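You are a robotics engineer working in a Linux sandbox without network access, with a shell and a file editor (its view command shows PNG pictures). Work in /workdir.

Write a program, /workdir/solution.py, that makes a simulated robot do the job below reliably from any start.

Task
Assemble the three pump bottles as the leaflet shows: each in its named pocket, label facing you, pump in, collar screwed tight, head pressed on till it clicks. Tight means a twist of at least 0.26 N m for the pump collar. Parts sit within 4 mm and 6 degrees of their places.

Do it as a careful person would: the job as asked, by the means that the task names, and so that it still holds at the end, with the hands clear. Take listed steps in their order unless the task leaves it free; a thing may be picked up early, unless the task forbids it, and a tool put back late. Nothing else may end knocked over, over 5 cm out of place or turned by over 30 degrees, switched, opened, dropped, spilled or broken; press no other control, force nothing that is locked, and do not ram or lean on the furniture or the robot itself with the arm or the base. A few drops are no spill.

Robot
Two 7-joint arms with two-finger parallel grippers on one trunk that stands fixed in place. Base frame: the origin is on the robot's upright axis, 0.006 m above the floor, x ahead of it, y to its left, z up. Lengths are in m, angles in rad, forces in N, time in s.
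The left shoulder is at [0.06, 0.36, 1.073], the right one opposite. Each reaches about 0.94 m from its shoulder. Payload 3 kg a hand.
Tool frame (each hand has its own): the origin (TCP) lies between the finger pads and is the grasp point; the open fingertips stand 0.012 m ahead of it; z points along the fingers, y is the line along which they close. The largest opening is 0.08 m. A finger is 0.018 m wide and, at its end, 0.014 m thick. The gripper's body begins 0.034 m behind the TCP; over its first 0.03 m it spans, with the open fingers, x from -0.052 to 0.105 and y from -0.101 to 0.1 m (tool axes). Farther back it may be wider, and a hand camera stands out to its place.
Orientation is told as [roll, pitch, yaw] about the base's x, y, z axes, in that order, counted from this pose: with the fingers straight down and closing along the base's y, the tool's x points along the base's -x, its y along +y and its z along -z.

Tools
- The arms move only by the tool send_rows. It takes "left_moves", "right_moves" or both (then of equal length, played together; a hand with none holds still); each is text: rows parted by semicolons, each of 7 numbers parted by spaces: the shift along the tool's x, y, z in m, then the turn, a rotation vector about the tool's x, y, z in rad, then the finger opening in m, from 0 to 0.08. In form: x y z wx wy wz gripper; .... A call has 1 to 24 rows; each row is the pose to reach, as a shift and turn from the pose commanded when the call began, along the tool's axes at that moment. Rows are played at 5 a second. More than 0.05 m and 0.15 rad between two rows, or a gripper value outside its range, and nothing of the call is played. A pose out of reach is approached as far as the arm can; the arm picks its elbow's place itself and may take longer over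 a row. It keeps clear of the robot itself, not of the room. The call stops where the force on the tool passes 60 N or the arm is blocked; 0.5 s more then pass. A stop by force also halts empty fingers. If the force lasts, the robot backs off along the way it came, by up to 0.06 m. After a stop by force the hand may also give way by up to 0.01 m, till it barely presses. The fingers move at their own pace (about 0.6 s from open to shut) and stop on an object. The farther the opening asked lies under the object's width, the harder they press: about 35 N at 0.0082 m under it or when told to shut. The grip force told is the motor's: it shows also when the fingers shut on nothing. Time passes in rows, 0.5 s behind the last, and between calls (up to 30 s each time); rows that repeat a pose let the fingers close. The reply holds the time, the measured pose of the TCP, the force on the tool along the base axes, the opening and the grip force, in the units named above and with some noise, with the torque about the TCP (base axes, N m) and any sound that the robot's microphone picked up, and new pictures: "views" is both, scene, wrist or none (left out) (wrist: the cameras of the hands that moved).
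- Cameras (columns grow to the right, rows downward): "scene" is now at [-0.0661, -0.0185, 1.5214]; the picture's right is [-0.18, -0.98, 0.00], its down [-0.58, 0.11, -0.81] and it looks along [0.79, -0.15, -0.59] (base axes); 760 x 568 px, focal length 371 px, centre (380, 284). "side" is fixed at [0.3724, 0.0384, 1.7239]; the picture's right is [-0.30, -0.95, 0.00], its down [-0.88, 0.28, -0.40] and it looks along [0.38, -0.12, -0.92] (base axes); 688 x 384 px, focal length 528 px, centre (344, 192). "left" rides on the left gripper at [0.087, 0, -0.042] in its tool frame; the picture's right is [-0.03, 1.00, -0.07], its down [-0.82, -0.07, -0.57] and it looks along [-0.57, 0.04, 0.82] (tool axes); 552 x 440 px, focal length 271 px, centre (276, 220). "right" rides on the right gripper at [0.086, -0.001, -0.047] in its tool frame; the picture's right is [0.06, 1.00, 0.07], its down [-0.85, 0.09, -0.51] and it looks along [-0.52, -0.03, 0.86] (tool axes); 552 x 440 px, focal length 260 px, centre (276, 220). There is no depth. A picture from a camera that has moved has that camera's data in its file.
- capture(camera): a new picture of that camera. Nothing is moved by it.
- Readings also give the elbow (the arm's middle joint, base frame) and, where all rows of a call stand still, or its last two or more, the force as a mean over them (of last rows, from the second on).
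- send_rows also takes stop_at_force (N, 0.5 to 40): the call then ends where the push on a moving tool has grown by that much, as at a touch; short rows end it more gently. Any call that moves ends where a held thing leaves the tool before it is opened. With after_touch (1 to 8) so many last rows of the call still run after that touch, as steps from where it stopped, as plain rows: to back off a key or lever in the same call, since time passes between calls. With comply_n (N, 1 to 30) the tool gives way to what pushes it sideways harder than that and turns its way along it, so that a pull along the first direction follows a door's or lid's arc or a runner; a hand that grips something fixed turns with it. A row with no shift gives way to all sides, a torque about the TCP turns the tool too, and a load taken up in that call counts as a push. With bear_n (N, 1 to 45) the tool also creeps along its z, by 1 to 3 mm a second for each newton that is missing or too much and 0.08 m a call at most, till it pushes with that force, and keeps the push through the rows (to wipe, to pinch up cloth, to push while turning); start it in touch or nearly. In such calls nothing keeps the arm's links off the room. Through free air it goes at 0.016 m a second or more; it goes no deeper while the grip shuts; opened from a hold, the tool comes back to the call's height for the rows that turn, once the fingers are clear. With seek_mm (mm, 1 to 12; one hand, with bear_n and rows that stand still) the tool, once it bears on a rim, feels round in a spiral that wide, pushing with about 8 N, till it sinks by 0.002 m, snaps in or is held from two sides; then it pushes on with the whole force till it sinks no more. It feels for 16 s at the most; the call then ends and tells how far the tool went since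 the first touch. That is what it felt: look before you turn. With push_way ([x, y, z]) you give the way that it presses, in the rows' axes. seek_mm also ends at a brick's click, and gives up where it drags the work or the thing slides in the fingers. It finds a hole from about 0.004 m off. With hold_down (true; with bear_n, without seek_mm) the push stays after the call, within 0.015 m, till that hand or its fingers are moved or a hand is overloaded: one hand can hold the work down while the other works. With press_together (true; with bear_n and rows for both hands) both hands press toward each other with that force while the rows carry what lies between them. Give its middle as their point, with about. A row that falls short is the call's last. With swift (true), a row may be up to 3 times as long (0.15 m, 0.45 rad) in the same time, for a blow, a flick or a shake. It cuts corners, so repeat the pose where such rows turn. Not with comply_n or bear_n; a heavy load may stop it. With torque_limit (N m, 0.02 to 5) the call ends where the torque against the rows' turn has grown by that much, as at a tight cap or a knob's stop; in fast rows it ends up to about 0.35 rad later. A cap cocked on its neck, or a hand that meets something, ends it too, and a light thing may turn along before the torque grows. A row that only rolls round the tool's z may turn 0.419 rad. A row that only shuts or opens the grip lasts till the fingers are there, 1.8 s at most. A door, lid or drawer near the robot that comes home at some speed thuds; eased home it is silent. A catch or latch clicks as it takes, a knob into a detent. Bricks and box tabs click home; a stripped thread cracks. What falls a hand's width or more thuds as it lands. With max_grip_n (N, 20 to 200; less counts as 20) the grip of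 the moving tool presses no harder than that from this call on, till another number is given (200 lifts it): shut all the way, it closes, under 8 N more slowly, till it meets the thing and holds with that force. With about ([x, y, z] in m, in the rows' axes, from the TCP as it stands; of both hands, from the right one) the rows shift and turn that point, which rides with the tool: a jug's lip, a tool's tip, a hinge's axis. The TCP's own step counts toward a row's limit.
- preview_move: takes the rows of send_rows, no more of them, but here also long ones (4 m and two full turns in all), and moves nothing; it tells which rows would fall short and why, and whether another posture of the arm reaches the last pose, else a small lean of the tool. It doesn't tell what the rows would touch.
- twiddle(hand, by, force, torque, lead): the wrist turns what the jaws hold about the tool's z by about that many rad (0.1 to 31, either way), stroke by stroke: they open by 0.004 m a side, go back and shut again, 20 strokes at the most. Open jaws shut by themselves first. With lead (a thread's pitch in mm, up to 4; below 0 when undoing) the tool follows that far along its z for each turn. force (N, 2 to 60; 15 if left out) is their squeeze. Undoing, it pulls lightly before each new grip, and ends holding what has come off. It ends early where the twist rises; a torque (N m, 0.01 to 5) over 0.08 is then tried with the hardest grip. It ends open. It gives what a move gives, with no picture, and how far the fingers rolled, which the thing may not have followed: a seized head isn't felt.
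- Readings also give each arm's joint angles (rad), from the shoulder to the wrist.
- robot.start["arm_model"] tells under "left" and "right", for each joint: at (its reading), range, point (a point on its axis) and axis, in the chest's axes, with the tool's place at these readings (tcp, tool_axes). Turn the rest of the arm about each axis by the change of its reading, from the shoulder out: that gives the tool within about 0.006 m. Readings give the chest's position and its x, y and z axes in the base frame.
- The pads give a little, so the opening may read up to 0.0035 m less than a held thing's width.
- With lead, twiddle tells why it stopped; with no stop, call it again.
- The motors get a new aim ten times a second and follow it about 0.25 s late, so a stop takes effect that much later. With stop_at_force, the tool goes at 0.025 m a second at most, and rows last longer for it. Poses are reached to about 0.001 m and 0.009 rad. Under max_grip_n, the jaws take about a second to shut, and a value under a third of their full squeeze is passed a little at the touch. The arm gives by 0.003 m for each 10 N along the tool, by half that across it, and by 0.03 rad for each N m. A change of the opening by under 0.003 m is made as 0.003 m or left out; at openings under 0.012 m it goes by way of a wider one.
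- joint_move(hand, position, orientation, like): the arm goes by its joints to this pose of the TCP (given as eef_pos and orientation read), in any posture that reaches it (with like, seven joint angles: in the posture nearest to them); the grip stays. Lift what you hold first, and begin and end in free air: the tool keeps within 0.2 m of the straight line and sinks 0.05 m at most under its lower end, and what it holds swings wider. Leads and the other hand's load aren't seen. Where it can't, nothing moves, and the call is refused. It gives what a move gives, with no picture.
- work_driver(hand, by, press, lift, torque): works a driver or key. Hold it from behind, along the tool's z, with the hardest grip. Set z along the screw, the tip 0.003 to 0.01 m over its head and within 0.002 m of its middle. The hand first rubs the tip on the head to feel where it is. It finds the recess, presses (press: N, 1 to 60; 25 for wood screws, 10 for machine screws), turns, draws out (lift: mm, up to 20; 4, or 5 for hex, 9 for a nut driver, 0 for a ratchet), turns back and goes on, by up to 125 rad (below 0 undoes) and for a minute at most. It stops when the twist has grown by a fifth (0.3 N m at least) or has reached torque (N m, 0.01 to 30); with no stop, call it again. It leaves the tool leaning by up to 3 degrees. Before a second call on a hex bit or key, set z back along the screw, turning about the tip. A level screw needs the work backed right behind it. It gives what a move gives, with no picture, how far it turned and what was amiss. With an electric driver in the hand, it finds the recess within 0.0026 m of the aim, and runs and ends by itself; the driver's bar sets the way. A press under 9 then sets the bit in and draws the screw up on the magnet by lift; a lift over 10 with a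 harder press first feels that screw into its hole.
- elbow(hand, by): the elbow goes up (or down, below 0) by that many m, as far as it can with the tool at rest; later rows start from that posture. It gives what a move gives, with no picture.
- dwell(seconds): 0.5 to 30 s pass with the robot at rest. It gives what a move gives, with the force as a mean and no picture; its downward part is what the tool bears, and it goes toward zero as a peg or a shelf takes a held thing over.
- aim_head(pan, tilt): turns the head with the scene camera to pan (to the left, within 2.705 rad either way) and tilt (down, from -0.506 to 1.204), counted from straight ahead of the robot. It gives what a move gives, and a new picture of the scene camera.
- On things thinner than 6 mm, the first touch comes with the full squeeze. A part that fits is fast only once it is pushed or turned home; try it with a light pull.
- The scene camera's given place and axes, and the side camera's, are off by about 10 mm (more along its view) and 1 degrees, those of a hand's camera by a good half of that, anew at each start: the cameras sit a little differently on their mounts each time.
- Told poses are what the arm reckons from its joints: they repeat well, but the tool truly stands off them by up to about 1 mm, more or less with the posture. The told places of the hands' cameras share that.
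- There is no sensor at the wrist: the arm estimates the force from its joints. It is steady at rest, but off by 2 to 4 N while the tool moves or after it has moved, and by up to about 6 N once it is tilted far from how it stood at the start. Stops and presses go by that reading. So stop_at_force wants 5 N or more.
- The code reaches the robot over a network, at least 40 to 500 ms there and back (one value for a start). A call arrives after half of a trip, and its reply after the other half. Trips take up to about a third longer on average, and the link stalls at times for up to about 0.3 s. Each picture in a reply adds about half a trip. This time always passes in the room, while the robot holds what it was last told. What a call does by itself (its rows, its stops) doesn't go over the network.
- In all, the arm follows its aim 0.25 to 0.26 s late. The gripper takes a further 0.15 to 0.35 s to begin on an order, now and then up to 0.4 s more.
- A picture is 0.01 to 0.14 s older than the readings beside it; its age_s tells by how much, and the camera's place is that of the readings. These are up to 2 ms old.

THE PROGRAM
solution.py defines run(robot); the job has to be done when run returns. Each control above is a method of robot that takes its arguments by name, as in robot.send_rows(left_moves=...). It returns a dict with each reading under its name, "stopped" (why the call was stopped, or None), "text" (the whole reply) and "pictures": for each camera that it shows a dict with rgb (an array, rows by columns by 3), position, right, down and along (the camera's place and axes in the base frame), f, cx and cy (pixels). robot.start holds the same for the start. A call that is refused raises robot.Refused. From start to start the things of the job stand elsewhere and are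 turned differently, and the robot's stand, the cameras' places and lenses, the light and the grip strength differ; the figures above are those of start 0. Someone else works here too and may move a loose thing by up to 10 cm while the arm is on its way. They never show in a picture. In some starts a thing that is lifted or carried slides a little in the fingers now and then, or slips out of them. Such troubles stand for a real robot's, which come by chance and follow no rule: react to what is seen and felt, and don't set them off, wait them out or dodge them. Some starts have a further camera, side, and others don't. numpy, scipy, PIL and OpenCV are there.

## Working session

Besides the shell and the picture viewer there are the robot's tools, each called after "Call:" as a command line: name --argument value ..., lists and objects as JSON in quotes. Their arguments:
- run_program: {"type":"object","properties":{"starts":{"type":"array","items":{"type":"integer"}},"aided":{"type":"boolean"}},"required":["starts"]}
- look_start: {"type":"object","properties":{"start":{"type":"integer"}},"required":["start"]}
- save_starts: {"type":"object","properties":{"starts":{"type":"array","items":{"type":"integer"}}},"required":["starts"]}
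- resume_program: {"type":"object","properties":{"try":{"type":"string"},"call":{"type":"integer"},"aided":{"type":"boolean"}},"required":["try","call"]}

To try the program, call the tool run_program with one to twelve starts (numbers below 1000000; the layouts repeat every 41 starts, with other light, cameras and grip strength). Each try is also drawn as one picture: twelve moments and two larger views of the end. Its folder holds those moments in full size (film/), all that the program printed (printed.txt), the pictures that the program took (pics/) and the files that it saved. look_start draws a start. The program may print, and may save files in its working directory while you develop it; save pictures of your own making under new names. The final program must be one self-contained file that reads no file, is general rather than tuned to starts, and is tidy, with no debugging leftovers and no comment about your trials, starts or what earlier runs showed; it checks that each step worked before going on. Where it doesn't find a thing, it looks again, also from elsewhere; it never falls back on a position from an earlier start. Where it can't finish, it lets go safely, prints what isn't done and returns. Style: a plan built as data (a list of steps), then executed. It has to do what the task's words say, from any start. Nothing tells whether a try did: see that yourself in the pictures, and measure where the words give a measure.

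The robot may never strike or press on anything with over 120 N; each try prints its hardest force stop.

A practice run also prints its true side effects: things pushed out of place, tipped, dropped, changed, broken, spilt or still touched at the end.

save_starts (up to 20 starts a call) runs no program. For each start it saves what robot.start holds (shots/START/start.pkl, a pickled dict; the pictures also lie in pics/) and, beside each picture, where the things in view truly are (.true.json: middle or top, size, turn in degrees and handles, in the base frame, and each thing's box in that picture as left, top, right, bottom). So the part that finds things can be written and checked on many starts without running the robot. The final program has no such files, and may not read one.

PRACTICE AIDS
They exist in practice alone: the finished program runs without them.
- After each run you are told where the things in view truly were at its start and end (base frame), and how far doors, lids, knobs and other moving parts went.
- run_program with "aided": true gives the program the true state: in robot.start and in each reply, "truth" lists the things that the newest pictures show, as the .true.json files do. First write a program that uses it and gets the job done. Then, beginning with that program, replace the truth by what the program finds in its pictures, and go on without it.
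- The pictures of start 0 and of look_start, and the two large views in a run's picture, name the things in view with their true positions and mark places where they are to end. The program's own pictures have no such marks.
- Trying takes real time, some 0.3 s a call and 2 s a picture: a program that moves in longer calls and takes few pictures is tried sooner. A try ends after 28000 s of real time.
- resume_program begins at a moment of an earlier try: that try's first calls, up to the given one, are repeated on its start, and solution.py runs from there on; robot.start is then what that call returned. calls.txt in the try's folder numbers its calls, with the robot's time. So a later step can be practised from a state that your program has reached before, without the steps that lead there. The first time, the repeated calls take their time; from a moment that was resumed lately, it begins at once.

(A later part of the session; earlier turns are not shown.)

```bash
cd /workdir && ls && wc -l src/*.py && cat build.sh && cat dev/z12.py
```

```text
build.sh
dev
ex.sh
pics
resume.sh
runs
shots
solution.py
src
start0
t2.sh
tr.sh
view
   110 src/10_geometry.py
   152 src/15_shapes.py
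    50 src/16_parts.py
   235 src/20_arm.py
   216 src/30_vision.py
   311 src/40_bench.py
   343 src/50_plan.py
   272 src/60_hands.py
   352 src/70_job.py
  2041 total
#!/bin/bash
cd /workdir; cat src/*.py > solution.py; [ "$1" = final ] || cat dev/trace.py >> solution.py; python -c "import solution"
from z9 import *
import z9
class R: start=pickle.load(open(d+'/log.pkl','rb'))[0]
A=S.Arm(R,'left'),S.Arm(R,'right')
def chain(B,h):
    seat=S.Seat(B.named('green bottle'),S.pose(B.scale*S.SEAT_HEIGHTS['head']*S.Z))
    for i in range(4):
        t=time.time()
        if S.plan_transfer(B,A,h,seat): print('   on'); return
        stop=S.plan_stopover(B,A,h,seat)
        if not stop: print('   none %.0fs'%(time.time()-t)); return
        tr=S.plan_transfer(B,A,h,stop); f=lambda p:S.tilt_of(p@tr.tool@S.FINGERS_DOWN)
        print('   %s cost %.1f w %.3f leans %.2f %.2f to'%(tr.arm.side,tr.cost,tr.width,f(h.pose),f(tr.seat.pose)),stop.pose[:3,3].round(2),'tilt %.2f>%.2f %.0fs'%(S.tilt_of(tr.seat.pose),S.tilt_of(stop.pose),time.time()-t),flush=True)
        h.pose=stop.pose
if __name__=='__main__':
  for i,name in((1,'second head'),(2,'first head')):
    B=v329(454,.033)[0]
    for k,p in pickle.load(open(f'/tmp/p{i}.pkl','rb')).items(): B.named(k).pose=p
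    print(name); chain(B,B.named(name))
```

```bash
cd /workdir && cat src/50_plan.py
```

```text
# ---------------------------------------------------------------- choosing grips, ways and places

FACING_ROBOT = -np.pi / 2
HOVER = 0.07
LEANS = (0, 0.1, -0.1, 0.2, -0.2, 0.3, -0.3, 0.4, -0.4)
SLANTS = (0, 0.6, -0.6)
MOST_STRAIN, AWKWARD = 0.95, 6.0


@dataclass(frozen=True)
class Hold:
    """Where the fingers take a part: the TCP, yaw and lean of the tool in the part's frame, and the width there.

    A makeshift hold only serves to set the part down somewhere else.
    """
    at: tuple
    yaw: float
    width: float
    cost: float = 0.0
    makeshift: bool = False
    lean: float = 0.0


@dataclass(frozen=True)
class Handling:
    """How a part is held, how far it rises to come free, and how far it sinks to its seat."""
    holds: list
    spare_opening: float
    lift: float
    entry: float
    lean_cost: float
    slants: tuple = (0,)
    proud: float = 0.004


def handling_of(part):
    size = part.scale
    if part.shape is HOLDER:
        height = HOLDER_TOP * size - 0.008
        walls = [Hold((0, side * 0.0363 * size, height), yaw, 0.0193 * size) for side in SIDES for yaw in (0, np.pi)]
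        dividers = [Hold((side * POCKET_PITCH * size / 2, 0, height), way * np.pi / 2, 0.0307 * size)
                    for side in SIDES for way in SIDES]
        return Handling(walls + dividers, 0.02, 0.035, 0.035, 1.5, proud=0.012)
    if part.shape is PUMP:
        length = TUBE_LENGTH * size + 0.012
        holds = [Hold((0, 0, PUMP_GRIP), yaw, 0.0132 * size) for yaw in ALL_ROUND]
        return Handling(holds, 0.02, length, length, 6, proud=0.007)
    if part.shape is COLLAR:
        holds = [Hold((0, 0, height), yaw, COLLAR_WIDTH * size, cost)
                 for height, cost in ((0.017, 0), (0.011 * size + 0.0135, 2)) for yaw in ALL_ROUND]
        return Handling(holds, 0.009, 0, (STEM_TOP + COLLAR_LOOSE) * size + 0.008, 3, SLANTS, 0.007)
    if part.shape is HEAD and part.lying:
        above = 0.0168 - HEAD_WIDTH * size / 2
        holds = [Hold(carry(pose(turn=side * SPOUT_DROOP * Z), (side * above, -out * size, height * size)),
                      side * SPOUT_DROOP + np.pi * (side * lean > 0), width * size, 0, True, lean)
                 for out, height, width, leans in ((0.013, HEAD_GRIP, HEAD_LENGTH, (0.72, -1.15)),
                                                   (0, 0.001, SKIRT_WIDTH, (1.6, -1.6)),
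                                                   (0, -0.0045, SKIRT_WIDTH, (2.2, -2.65, np.pi)))
                 for lean in leans for side in SIDES]
        return Handling(holds, 0.01, 0, 0.02, 2, SLANTS, 0.011)
    if part.shape is HEAD:
        holds = [Hold((0, 0, height), side * np.pi / 2 + skew, HEAD_WIDTH * size, cost + abs(skew) + (side < 0))
                 for height, cost in ((HEAD_GRIP * size, 0), (0.011 * size + 0.0135, 1))
                 for side in SIDES for skew in (0, 0.25, -0.25, 0.5, -0.5)]
        holds += [Hold((0, -out * size, HEAD_GRIP * size), yaw + side * np.pi / 2, width * size, 1, True)
                  for out, width, yaws in ((0, HEAD_WIDTH + 0.002, (0.62, -0.62, 0.8, -0.8)), (0.029, 0.008, (0,)),
                                           (0.013, HEAD_LENGTH, np.pi / 2 + np.linspace(-0.36, 0.36, 5)))
                  for side in SIDES for yaw in yaws]
        return Handling(holds, 0.009, 0, HEAD_DEPTH * size + 0.008, 3, SLANTS, 0.011)
    entry = (HOLDER_TOP - POCKET_FLOOR) * size + 0.012
    if part.lying:
        holds = [Hold(size * (height * Z - 0.012 * np.sign(lean) * level(yaw)), yaw, 0.052 * size, 0, True, lean)
                 for height, leans in ((0.088, (0.8, -1.15)), (0.06, (1.6, -1.6)), (0.03, (1.6, -1.6)))
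                 for lean in leans for yaw in ALL_ROUND[::6]]
        return Handling(holds, 0.02, HOVER, entry, 2)
    holds = [Hold((0, 0, BOTTLE_TOP * size + 0.001), yaw, NECK_WIDTH * size) for yaw in NECK_FLATS]
    return Handling(holds, 0.02, 0.04, entry, 5)


@dataclass
class Seat:
    """Where a part belongs: a pose in the frame of its support, or in the base frame."""
    support: Thing
    offset: np.ndarray

    @property
    def pose(self):
        return self.support.pose @ self.offset if self.support else self.offset


@dataclass
class Transfer:
    """A way to bring a part to its seat: tool is the grip in the part's frame, path the hand's way out from it."""
    cost: float
    arm: Arm
    tool: np.ndarray
    width: float
    opening: float
    way: np.ndarray
    path: list
    origin: Seat
    seat: Seat = None


def strain_cost(strain):
    return np.where(strain > MOST_STRAIN, np.inf, strain ** 2)


def gap_cost(gap):
    return np.where(gap < 0, np.inf, 3 * ramp(gap, 0.012, 0) ** 3 + 3 * ramp(gap, 0.003, 0))


def path_cost(bench, arm, path, opening, ignored):
    cost = strain_cost(arm.strain(np.array(path)).max())
    if np.isinf(cost) or not bench.within_span(path[0]):
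        return np.inf
    aside = abs(wrap(arm.attitude(path[0])[1] - arm.bearing(path[0][:3, 3])))
    return float(cost + 0.05 * aside + gap_cost(bench.clearance(path, opening, ignored).min()))


def rising(tool, height, way=Z, step=0.025):
    return [shifted(tool, part * way) for part in np.linspace(0, height, int(height / step) + 2)]


def stays_above(tool, part, frame):
    """Whether a hand with this grip, told in a part's frame, stays above the foot of the part in that pose."""
    foot = carry(frame, part.scale * part.shape.points)[:, 2].min()
    return carry(frame @ tool, HAND_CORNERS)[:, 2].min() > foot + 0.0005


def leeway(part):
    """The poses against its seat in which a part may be let go; a head that is rolled over falls the last bit."""
    if not part.shape.period:
        return [pose(turn=turn * Z) for turn in ALL_ROUND]
    rolls = (0, 0.2, -0.2, 0.33, -0.33) if part.shape is HEAD and part.lying else (0,)
    return [pose(HEAD_TOP / 2 * Z, roll * Y) @ pose(-HEAD_TOP / 2 * Z) for roll in rolls]


def picks(bench, arm, part, lean, ignored, makeshift=False):
    """The ways in which a hand with this lean can take a part from where it is."""
    handling = handling_of(part)
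    for hold in handling.holds:
        tool, opening = tool_pose(hold.at, hold.yaw, hold.lean + lean), hold.width + handling.spare_opening
        grip = part.pose @ tool
        if (hold.makeshift > makeshift or not stays_above(tool, part, part.pose)
                or np.isinf(path_cost(bench, arm, [grip], opening, ignored))):
            continue
        options, doubt = [], 2 * sum(norm(turn_of(inverse(tool) @ failed)) < 0.25 for failed in part.failed_grips)
        for slant in handling.slants:
            way = unit(Z + slant * np.cross(grip[:3, 1], Z))
            path = rising(grip, max(HOVER, handling.lift), way, 0.004 if slant else 0.025)
            path += rising(path[-1], 0.05)[1:] if slant else []
            cost = path_cost(bench, arm, path, opening, ignored) + 0.3 * abs(slant) + doubt
            options.append(Transfer(cost + hold.cost + handling.lean_cost * abs(lean), arm, tool, hold.width,
                                    opening, way, path, Seat(None, part.pose)))
            if cost < 0.3:
                break
        best = min(options, key=lambda option: option.cost)
        if np.isfinite(best.cost):
            yield best


def plan_transfer(bench, arms, part, seat):
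    """The easiest way to bring a part onto a seat, or None."""
    handling, ignored = handling_of(part), [part, seat.support]
    if seat.support not in (None, bench.holder):
        ignored += bench.load(seat.support)
    best, place_costs = None, {}
    for lean, arm in itertools.product(LEANS, arms):
        if best and best.cost < handling.lean_cost * abs(lean):
            break
        for pick in picks(bench, arm, part, lean, (part,), seat.support is None):
            for play in (play for play in leeway(part) if stays_above(pick.tool, part, seat.pose @ play)):
                tool = seat.pose @ play @ pick.tool
                key = arm, tuple(np.round(tool, 4).flat)
                if key not in place_costs:
                    path = rising(tool, handling.entry if seat.support else 2 * HOVER)
                    place_costs[key] = path_cost(bench, arm, path, pick.opening, ignored) + 3 * tilt_of(play)
                if pick.cost + place_costs[key] < (best.cost if best else np.inf):
                    best = replace(pick, cost=pick.cost + place_costs[key], seat=Seat(seat.support, seat.offset @ play))
    return best


def transfer_cost(bench, arms, part, seat):
    return getattr(plan_transfer(bench, arms, part, seat), "cost", np.inf)


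def can_go_on(bench, arms, part, stop, seat):
    """Whether a part could easily be brought from another pose to its seat or, if it lay there, be righted more."""
    actual, part.pose = part.pose, stop
    seats = [seat]
    if part.lying:
        seats = [Seat(None, upright(*part.at[:2], bench.table + TRAY_FLOOR, yaw) @ stance)
                 for stance in part.stances(tilt_of(stop) - 1.2) for yaw in ALL_ROUND[::3]]
    easy = any(transfer_cost(bench, arms, part, each) < 4 for each in seats)
    part.pose = actual
    return easy


def plan_stopover(bench, arms, part, seat):
    """A free spot on the table or on a tray where a part can be set down and taken anew, or None."""
    spots = np.vstack([GROUND[::12, ::12][bench.room[::12, ::12] > 0.045] + bench.table * Z, bench.bottle_spots,
                       bench.tray.to_base([(x, -0.06, TRAY_FLOOR) for x in np.linspace(-0.07, 0.07, 5)])])
    handiness = norm(spots - part.at) + spots[:, 0] - np.minimum(norm(spots - bench.holder.at), 0.25)
    spots = spots[np.argsort(handiness)]
    for stance in part.stances(tilt_of(part.pose) * part.lying + 0.4):
        free = spots[bench.free_radius(spots, part) > (0.075 if tilt_of(stance) else 0.044)][:10]
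        stops = (Seat(None, upright(*spot, yaw_of(seat.pose) + turn) @ stance)
                 for turn in (0, 1.6, -1.6, 3.1, 0.8, -0.8, 2.4, -2.4) for spot in free)
        options = ((transfer_cost(bench, arms, part, stop), stop) for stop in stops)
        useful = ((cost, stop) for cost, stop in options
                  if np.isfinite(cost) and can_go_on(bench, arms, part, stop.pose, seat))
        _, best = min(itertools.islice(useful, 5), key=lambda option: option[0], default=(np.inf, None))
        if best:
            return best
    return None


def plan_rake(bench, arm, pump_pose, collar, goal):
    """Tool poses that put the tip of a held pump into a collar, draw it to a point and come out."""
    pump, options = Thing("pump", PUMP, pump_pose, bench.scale), []
    for turn, lean in itertools.product((0, 0.25, -0.25, 0.5, -0.5), (0.45, 0.6, 0.75)):
        tool = tool_pose((0, 0, 0), yaw_of(bench.tray.pose) + np.pi / 2 + turn, lean)
        axis, near_tip = (tool @ pump_pose)[:3, 2], carry(tool @ pump_pose, (0.009 - TUBE_LENGTH * bench.scale) * Z)
        corners = [shifted(tool, at + 0.0155 * bench.scale * Z - near_tip + out * axis)
                   for at, out in ((goal, 0.04), (collar.at, 0.02), (collar.at, 0), (goal, 0), (goal, 0.04))]
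        path = np.array(arm.lines(corners, 0.02))
        gap = bench.clearance(path, 0.013, (collar, arm.held), pump).min()
        options.append((strain_cost(arm.strain(path).max()) + gap_cost(gap) + 2 * (1 - axis[2]) + abs(turn), corners))
    cost, corners = min(options, key=lambda option: option[0])
    if np.isinf(cost):
        raise OutOfReach(f"not even a tube reaches the {collar.name}")
    return corners


def rake_goal(bench, arms, collar, seat):
    """The nearest point on the tray to which a collar can slide and from which it can be taken."""
    goals = bench.tray.to_base([(x, y, TRAY_FLOOR) for x in np.linspace(-0.08, 0.08, 9) for y in (-0.005, -0.025)])
    ways = collar.at + np.linspace(0.2, 1, 9)[:, None, None] * (goals - collar.at)
    tightness = ramp(np.min([bench.free_radius(points, collar) for points in ways], axis=0), 0.025, 0)
    for goal in goals[np.argsort(norm(goals - collar.at) + tightness)]:
        if can_go_on(bench, arms, collar, pose(goal), seat):
            return goal
    raise OutOfReach(f"there is no better place for the {collar.name}")


def reach_cost(arm, points, lean_cost):
    """How hard it is for an arm to work at each of these points."""
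    return np.min([strain_cost(arm.strain(np.array([tool_pose(at, arm.bearing(at), lean) for at in points])))
                   + lean_cost * lean for lean in (0, 0.1, 0.2, 0.3)], axis=0)


def crowding_cost(bench, arm, part, feet):
    """How hard it is to pick a part up when a bottle stands at each of these points."""
    ignored = [thing for thing in bench.things if thing is part or bench.tray not in (thing, thing.rests_on)]
    heights, radii = bench.scale * np.array([(0.05, 0.085, 0.13, 0.16), (0.03, 0.03, 0.018, 0.018)])
    column = feet[:, None] + heights[:, None] * Z
    costs = np.full(len(feet), 5.0)
    for pick in (pick for lean in LEANS[:7] for pick in picks(bench, arm, part, lean, ignored)):
        open_ = costs > pick.cost
        own = np.array([carry(inverse(tool), column[open_]) for tool in pick.path])
        gaps = np.min([prism.distance(own) - radii for prism in HAND_BODY], axis=(0, 1, 3))
        costs[open_] = np.minimum(costs[open_], pick.cost + gap_cost(gaps))
    return costs


def holder_places(bench, left, right):
    """Poses on the bare table in which the holder faces the robot, the handiest first."""
    holder = bench.holder
    outline = holder.scale * HOLDER.points[::5]
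    places, costs = [], []
    for yaw in FACING_ROBOT + np.array([0, 0.06, -0.06, 0.12, -0.12, 0.24, -0.24, 0.5, -0.5, 0.8, -0.8]):
        if places and abs(yaw - FACING_ROBOT) > 0.3:
            break
        centres = GROUND[::2][bench.room[::2] > 0.045] + bench.table * Z
        centres = centres[np.all([norm(centres - arm.shoulder) < 0.92 for arm in (left, right)], axis=0)]
        room = bench.room[ground_cells(centres[:, None] + carry(pose(turn=yaw * Z), outline))].min(axis=1)
        places += [upright(*centre, yaw) for centre in centres[room > 0]]
        costs.extend(3 * abs(yaw - FACING_ROBOT) + 0.025 / room[room > 0])
    if abs(wrap(yaw_of(holder.pose) - FACING_ROBOT)) < 0.1:
        places, costs = places + [holder.pose], costs + [0.3]
    if not places:
        return []
    feet = np.array([carry(place, holder.scale * POCKET_PITCH * np.outer(ROW, X)) for place in places])
    spots, index = np.unique(np.round(feet.reshape(-1, 3) / 0.008) * 0.008, axis=0, return_inverse=True)
    index = index.reshape(-1, 3)
    reach = reach_cost(left, spots + 0.17 * bench.scale * Z, 5) + reach_cost(right, spots + 0.27 * bench.scale * Z, 8)
    costs = costs + np.minimum(reach, 6)[index].sum(axis=1)
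    for part in bench.things:
        if part.shape in (COLLAR, HEAD):
            costs += crowding_cost(bench, right, part, spots)[index].max(axis=1)
    return [places[each] for each in np.argsort(costs)]


def within_reach(arm, tool):
    """The tool pose, drawn toward the shoulder as far as it has to be."""
    inward = -level(arm.bearing(tool[:3, 3]))
    return next((each for each in rising(tool, 0.15, inward) if arm.strain(each) < MOST_STRAIN), tool)


def way_out(bench, arm):
    """The direction in which a hand can rise: slanting, if the rack is above it."""
    others = [thing for thing in bench.things if thing is not bench.tray]
    return max((unit(Z + slant * np.cross(arm.pose[:3, 1], Z)) for slant in SLANTS),
               key=lambda way: min(0, *bench.clearance(rising(arm.pose, HOVER, way)[1:], arm.width, others)))


def route(bench, arm, goal):
    """Corners of a clear way for the hand and its load to a pose, as low as it can be."""
    start = arm.pose

    def gap(*corners):
        path = [corners[0]] + arm.lines(corners, 0.02, 0.14)
        if arm.strain(np.array(path)).max() > max(1, arm.strain(start) + 0.02):
            return -1
        return bench.clearance_of(arm, path)

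    ample = min(0.008, gap(start), gap(goal)) - 0.002
    heights = np.arange(min(start[2, 3], goal[2, 3]), max(start[2, 3], goal[2, 3], bench.table + 0.4) + 0.05, 0.02)
    for least, height in itertools.product((ample, min(ample, 0) - 0.001), heights):
        up, over = (within_reach(arm, shifted(end, (height - end[2, 3]) * Z)) if height > end[2, 3] else end
                    for end in (start, goal))
        detours = [[], [tool_pose(end[:3, 3], arm.attitude(end)[1]) for end in (up, over)]]
        if arm.held is bench.holder:
            detours += [[shifted(over, up[:3, 3] - over[:3, 3])], [shifted(up, over[:3, 3] - up[:3, 3])]]
        for between in detours:
            if gap(up, *between, over) > 0.015 and min(gap(start, up), gap(over, goal)) > least:
                return [each for each in (up, *between, over) if each is not start and each is not goal] + [goal]
    raise Trouble(f"there is no clear way for the {arm.side} hand")


def vantages(bench, arm, target, distance, azimuth, pitch):
    """Poses from which a hand's camera looks at a point, nearest to the wished direction first."""
    mount = arm.mount
    for turn, nod in sorted(itertools.product((0, 0.25, -0.25, 0.5, -0.5), (0, 0.15, -0.15, 0.3, -0.3)), key=norm):
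        along = np.sin(pitch + nod) * level(azimuth + turn) - np.cos(pitch + nod) * Z
        tool = tool_pose((0, 0, 0), azimuth + turn, pitch + nod - np.arctan2(-mount[0, 2], mount[2, 2]))
        tool = shifted(tool, target - distance * along - (tool @ mount)[:3, 3])
        inside = tool[0, 3] > 0.33 and bench.within_span(tool)
        if inside and arm.strain(tool) < 0.7 and bench.clearance_of(arm, [tool]) > 0.02:
            yield np.hypot(turn, nod) + arm.strain(tool), tool
```

```bash
cd /workdir && cat src/10_geometry.py src/15_shapes.py src/16_parts.py
```

```text
"""Assemble three pump bottles in a stone holder.

The holder is set down with its name plates toward the robot. Then, as on the leaflet, come the
bottles, the pumps, the collars and the heads. Everything is found with the hand cameras, by
fitting the outlines of the parts to the pictures. Lengths are in m, angles in rad.
"""
import contextlib
import copy
import functools
import itertools
from dataclasses import dataclass, field, replace

import cv2
import numpy as np
from scipy import linalg, ndimage
from scipy.spatial.distance import cdist
from scipy.spatial.transform import Rotation


class Trouble(Exception):
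    """A step did not work; it may be tried again."""


class OutOfReach(Trouble):
    """No hand can take a part from where it is."""


# ---------------------------------------------------------------- poses (4 x 4 matrices)

X, Y, Z = np.eye(3)
ALL_ROUND = np.arange(24) * np.pi / 12


def pose(at=(0, 0, 0), turn=(0, 0, 0)):
    """The pose with this origin and this rotation vector."""
    result = np.eye(4)
    result[:3, :3] = cv2.Rodrigues(np.asarray(turn, float))[0]
    result[:3, 3] = at
    return result


def upright(x, y, z, yaw=0.0):
    return pose((x, y, z), yaw * Z)


def shifted(frame, by):
    return pose(by) @ frame


def inverse(frame):
    return np.linalg.inv(frame)


def carry(frame, points):
    return np.asarray(points) @ frame[:3, :3].T + frame[:3, 3]


def turn_of(frame):
    return Rotation.from_matrix(frame[:3, :3]).as_rotvec()


def yaw_of(frame):
    return np.arctan2(frame[1, 0] - frame[0, 1], frame[0, 0] + frame[1, 1])


def tilt_of(frame):
    return np.arccos(np.clip(frame[2, 2], -1, 1))


def apart(first, second):
    """Horizontal distance of two poses."""
    return np.hypot(*(first[:2, 3] - second[:2, 3]))


def wrap(angle, period=2 * np.pi):
    return (angle + period / 2) % period - period / 2


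def norm(vectors):
    return np.linalg.norm(vectors, axis=-1)


def unit(vectors):
    return vectors / np.maximum(norm(vectors), 1e-9)[..., None]


def dot(first, second):
    return np.sum(first * second, axis=-1)


def level(angle):
    """Horizontal unit vectors."""
    return np.stack([np.cos(angle), np.sin(angle), np.zeros_like(angle)], axis=-1)


def angle_between(first, second):
    return np.arctan2(norm(np.cross(first, second)), dot(first, second))


def swing(start, end):
    """The shortest rotation vector from one direction to another."""
    return unit(np.cross(start, end)) * angle_between(start, end)


FINGERS_DOWN = pose(turn=np.pi * Y)


def tool_pose(at, yaw=0.0, lean=0.0):
    """Fingers down at a point; a positive lean lowers the camera's side of the hand."""
    return pose(at, yaw * Z) @ pose(turn=-lean * Y) @ FINGERS_DOWN


# ---------------------------------------------------------------- shapes

PAINTS = ("plain", "black", "pale", "wood", "brass", "brown", "green", "blue")
EDGE = np.dtype([("point", float, 3), ("direction", float, 3), ("faces", float, (2, 3)), ("sharp", bool),
                 ("rounding", float), ("margin", float), ("paint", int), ("length", float)])


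class Prism:
    """An upright convex prism: its planes and points along its edges. Without a paint, it isn't looked for."""

    def __init__(self, outline, low, high, paint, rounding=0.0, creases=True):
        foot, top = (np.column_stack([outline, np.full(len(outline), z)]) for z in (low, high))
        following = np.roll(np.arange(len(outline)), -1)
        sides = unit(np.cross(foot[following] - foot, Z))
        self.rounding = rounding
        self.normals = np.vstack([sides, Z, -Z])
        self.offsets = np.append(dot(sides, foot), [high, -low]) + rounding
        self.centre = (foot + top).mean(axis=0) / 2
        self.radius = norm(top - self.centre).max() + rounding

        spacing = np.clip(self.radius / 8, 0.003, 0.008)
        margin = np.clip(0.4 * np.min(dot(sides, foot - self.centre) + rounding), self.radius / 14, 0.009)
        edges = []
        for this, then in enumerate(following):
            for start, end, face, sharp in ((foot[this], foot[then], -Z, creases),
                                            (top[this], top[then], Z, creases),
                                            (foot[then], top[then], sides[then], creases and len(outline) == 4)):
                count = int(norm(end - start) / spacing + 0.8)
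                edges += [(start + (end - start) * (index + 0.5) / count, unit(end - start), (sides[this], face),
                           sharp, rounding, margin, PAINTS.index(paint) if paint else -1, norm(end - start) / count)
                          for index in range(count)]
        self.edges = np.array(edges, EDGE)

    def moved(self, frame):
        other, turn = copy.deepcopy(self), frame[:3, :3].T
        other.centre, other.normals = carry(frame, self.centre), self.normals @ turn
        other.offsets += other.normals @ frame[:3, 3]
        other.edges["point"] = carry(frame, self.edges["point"])
        for name in ("direction", "faces"):
            other.edges[name] = self.edges[name] @ turn
        return other

    def distance(self, points):
        return np.max(points @ self.normals.T - self.offsets, axis=-1)

    def hides(self, eye, points):
        """Whether the lines from the eye to the points pass through the prism."""
        gap = self.normals @ eye - self.offsets + 0.0005 + 0.3 * self.rounding
        rate = (points - eye) @ self.normals.T + 1e-12
        cut = -gap / rate
        return np.max(np.where(rate < 0, cut, 0), axis=1) < np.min(np.where(rate > 0, cut, 1), axis=1, initial=1)


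def box(length, width, low, high, paint="plain", x=0.0, y=0.0, rounding=0.0):
    corners = np.array([(-1, -1), (1, -1), (1, 1), (-1, 1)]) * (length / 2 - rounding, width / 2 - rounding)
    return Prism(corners + (x, y), low + rounding, high - rounding, paint, rounding, high > low and not rounding)


def rod(radius, low, high, paint="plain"):
    return Prism(1.005 * radius * level(ALL_ROUND)[:, :2], low, high, paint, creases=paint != "black")


class Shape:
    """Prisms that make up a body; it looks the same after a turn by period, and can rest turned by its falls."""

    def __init__(self, *prisms, period=2 * np.pi, falls=()):
        self.prisms, self.period, self.falls = prisms, period, falls
        edges = np.concatenate([prism.edges for prism in prisms])
        self.edges = edges[edges["paint"] >= 0]
        points = edges["point"] + edges["rounding"][:, None] * edges["faces"].sum(axis=1)
        points = np.vstack([points + share * edges["length"][:, None] * edges["direction"]
                            for share in (-0.5, 0.5, -0.17, 0.17)])
        self.points = points[np.unique(np.round(points / 0.0025), axis=0, return_index=True)[1]]
        self.grain = max(np.percentile(self.edges["margin"], 60), 0.003)

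    def yaws(self):
        """Turns close enough to each other for one of them to match any picture."""
        step = 2 * self.grain / norm(self.points[:, :2]).max()
        return np.linspace(0, self.period, int(self.period / min(step, 0.2)) + 1, endpoint=False)


@dataclass(eq=False)
class Thing:
    name: str
    shape: Shape
    pose: np.ndarray = field(default_factory=pose)
    scale: float = 1.0
    rests_on: object = None
    agreement: float = 0.0
    lost: bool = False
    blank_sides: object = 0.0
    failed_grips: tuple = ()

    @property
    def kind(self):
        return self.name.split()[-1]

    @property
    def at(self):
        return self.pose[:3, 3]

    @property
    def lying(self):
        return tilt_of(self.pose) > 0.7

    def to_base(self, points):
        return carry(self.pose, self.scale * np.asarray(points))

    def to_own(self, points):
        return (points - self.at) @ self.pose[:3, :3] / self.scale

    def fallen(self, turn):
        """The pose in which the thing, turned so, touches the ground over the origin."""
        points = self.scale * carry(pose(turn=turn), self.shape.points)
        return pose(-np.append(points[:, :2].mean(axis=0), points[:, 2].min()), turn)

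    def stances(self, below=np.inf):
        """The poses in which the thing can rest with less than this tilt, the upright one first."""
        return [stance for stance in (pose(), *map(self.fallen, self.shape.falls)) if tilt_of(stance) < below]

    def joined(self, others):
        """This thing and others as one body."""
        prisms = [prism.moved(pose(self.to_own(other.at), turn_of(inverse(self.pose) @ other.pose)))
                  for other in others for prism in other.shape.prisms]
        return replace(self, shape=Shape(*self.shape.prisms, *prisms)) if others else self

    def hides(self, eye, points):
        eye, points = self.to_own(eye), self.to_own(points)
        rays = unit(points - eye)
        hidden = np.zeros(len(points), bool)
        for prism in self.shape.prisms:
            toward = prism.centre - eye
            near = (rays @ toward) ** 2 > toward @ toward - prism.radius ** 2
            if near.any():
                hidden[near] |= prism.hides(eye, points[near])
        return hidden

    def outline(self, eye):
        """The edges that face the eye, in the base frame; only those on the silhouette keep their paint."""
        edges = self.shape.edges
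        rays = unit(self.to_own(eye) - edges["point"])
        facing = np.sum(dot(edges["faces"], rays[:, None]) > 0, axis=1)
        across = np.cross(edges["direction"], rays)
        shown = ((facing == 1) | ((facing == 2) & edges["sharp"])) & (norm(across) > 0.15)
        edges, across = edges[shown], unit(across[shown])
        outward = np.sign(dot(across, edges["faces"].sum(axis=1)))[:, None]
        edges["point"] = self.to_base(edges["point"] + edges["rounding"][:, None] * outward * across)
        edges["direction"] = outward * edges["direction"] @ self.pose[:3, :3].T
        edges["paint"] *= facing[shown] == 1
        return edges[~self.hides(eye, edges["point"])]


# ---------------------------------------------------------------- the kit and the hand
# Nominal sizes; the kit's true scale is measured. A part's front is its -y.

POCKET_PITCH, POCKET_FLOOR, HOLDER_TOP = 0.084, 0.010, 0.036
BOTTLE_TOP, STEM_TOP, PUMP_GRIP, TUBE_LENGTH = 0.116, 0.036, 0.0175, 0.108
TRAY_FLOOR, RACK_LINE, RACK_TOP = 0.005, 0.065, 0.120
NECK_WIDTH, COLLAR_WIDTH, COLLAR_LOOSE, COLLAR_TIGHT, THREAD_PITCH = 0.0274, 0.036, 0.0054, 0.0123, 0.0033
NECK_FLATS = ALL_ROUND[1::2]
HEAD_WIDTH, HEAD_LENGTH, HEAD_GRIP, HEAD_TOP, HEAD_DEPTH = 0.025, 0.05, 0.019, 0.022, 0.0093
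SKIRT_WIDTH, SPOUT_DROOP = 0.018, 0.22
FINGERTIP = 0.012
COLOURS = ("brown", "green", "blue")
ROW, SIDES = (-1, 0, 1), (-1, 1)

HOLDER = Shape(box(0.2596, 0.0916, 0.0007, HOLDER_TOP, "pale"),
               *(box(0.0533, 0.0533, HOLDER_TOP, HOLDER_TOP, "black", x=place * POCKET_PITCH) for place in ROW),
               period=np.pi)
BOTTLES = {colour: Shape(box(0.052, 0.052, 0, 0.1, colour, rounding=0.006), rod(0.0137, 0.1, 0.1155),
                         rod(0.0091, BOTTLE_TOP, BOTTLE_TOP, "black"), period=np.pi / 2, falls=[np.pi / 2 * X])
           for colour in COLOURS}
PUMP = Shape(rod(0.0024, -TUBE_LENGTH, -0.04), rod(0.0075, -0.032, 0), rod(0.0134, 0, 0.002, "pale"),
             rod(0.0066, 0.002, 0.0188, "black"), rod(0.0054, 0.018, 0.027, "black"),
             rod(0.0034, 0.026, 0.0352, "black"), period=0)
COLLAR = Shape(rod(0.018, 0, 0.017, "brass"), rod(0.0071, 0.017, 0.017, "black"), period=0)
HEAD = Shape(rod(SKIRT_WIDTH / 2, 0.0005, 0.012, "black"), rod(HEAD_WIDTH / 2, 0.012, 0.0208, "black"),
             box(0.008, 0.026, 0.0142, 0.0212, "black", y=-0.025, rounding=0.0015),
             rod(0.011, HEAD_TOP, HEAD_TOP), rod(SKIRT_WIDTH / 2, 0, 0), rod(0.0044, 0.0005, 0.0005),
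             falls=[0.46 * X, *(turn_of(pose(turn=SPOUT_DROOP * X) @ pose(turn=side * np.pi / 2 * Y))
                                for side in SIDES), np.pi * Y])
PUMP_TRAY = Shape(box(0.27, 0.23, 0.0135, 0.0135, "wood"), box(0.22, 0.04, 0.114, RACK_TOP, "wood", y=RACK_LINE),
                  *(box(0.008, 0.04, TRAY_FLOOR, 0.114, x=side * 0.106, y=RACK_LINE) for side in SIDES),
                  *(box(0.005, 0.23, 0, 0.016, None, x=side * 0.1325) for side in SIDES),
                  *(box(0.27, 0.005, 0, 0.016, None, y=side * 0.1125) for side in SIDES))

HAND_BODY = (box(0.044, 0.208, -0.100, -0.034), box(0.064, 0.07, -0.105, -0.06),
             box(0.032, 0.034, -0.080, -0.043, x=-0.036), box(0.04, 0.028, -0.085, -0.046, x=0.1),
             box(0.07, 0.028, -0.095, -0.070, x=0.055), box(0.06, 0.18, -0.135, -0.100),
             *(Prism(radius * level(np.arange(8) * np.pi / 4)[:, :2], low, high, "plain")
               for radius, low, high in ((0.048, -0.18, -0.105), (0.06, -0.27, -0.18))))
HAND_CORNERS = np.array([(x, side * y, z) for side in SIDES for x, y, z in (
    (0.009, 0.03, 0.012), (-0.009, 0.03, 0.012), (0.022, 0.104, -0.034), (-0.022, 0.104, -0.034),
    (0.12, 0.014, -0.046), (-0.052, 0.017, -0.043), (0.055, 0.04, -0.27), (-0.055, 0.04, -0.27))])


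@functools.lru_cache(maxsize=None)
def fingers_at(opening):
    return [box(width, thickness, low, high, y=side * (opening + thickness) / 2) for side in SIDES
            for width, thickness, low, high in ((0.018, 0.015, -0.008, 0.012), (0.021, 0.027, -0.034, -0.008))]
```

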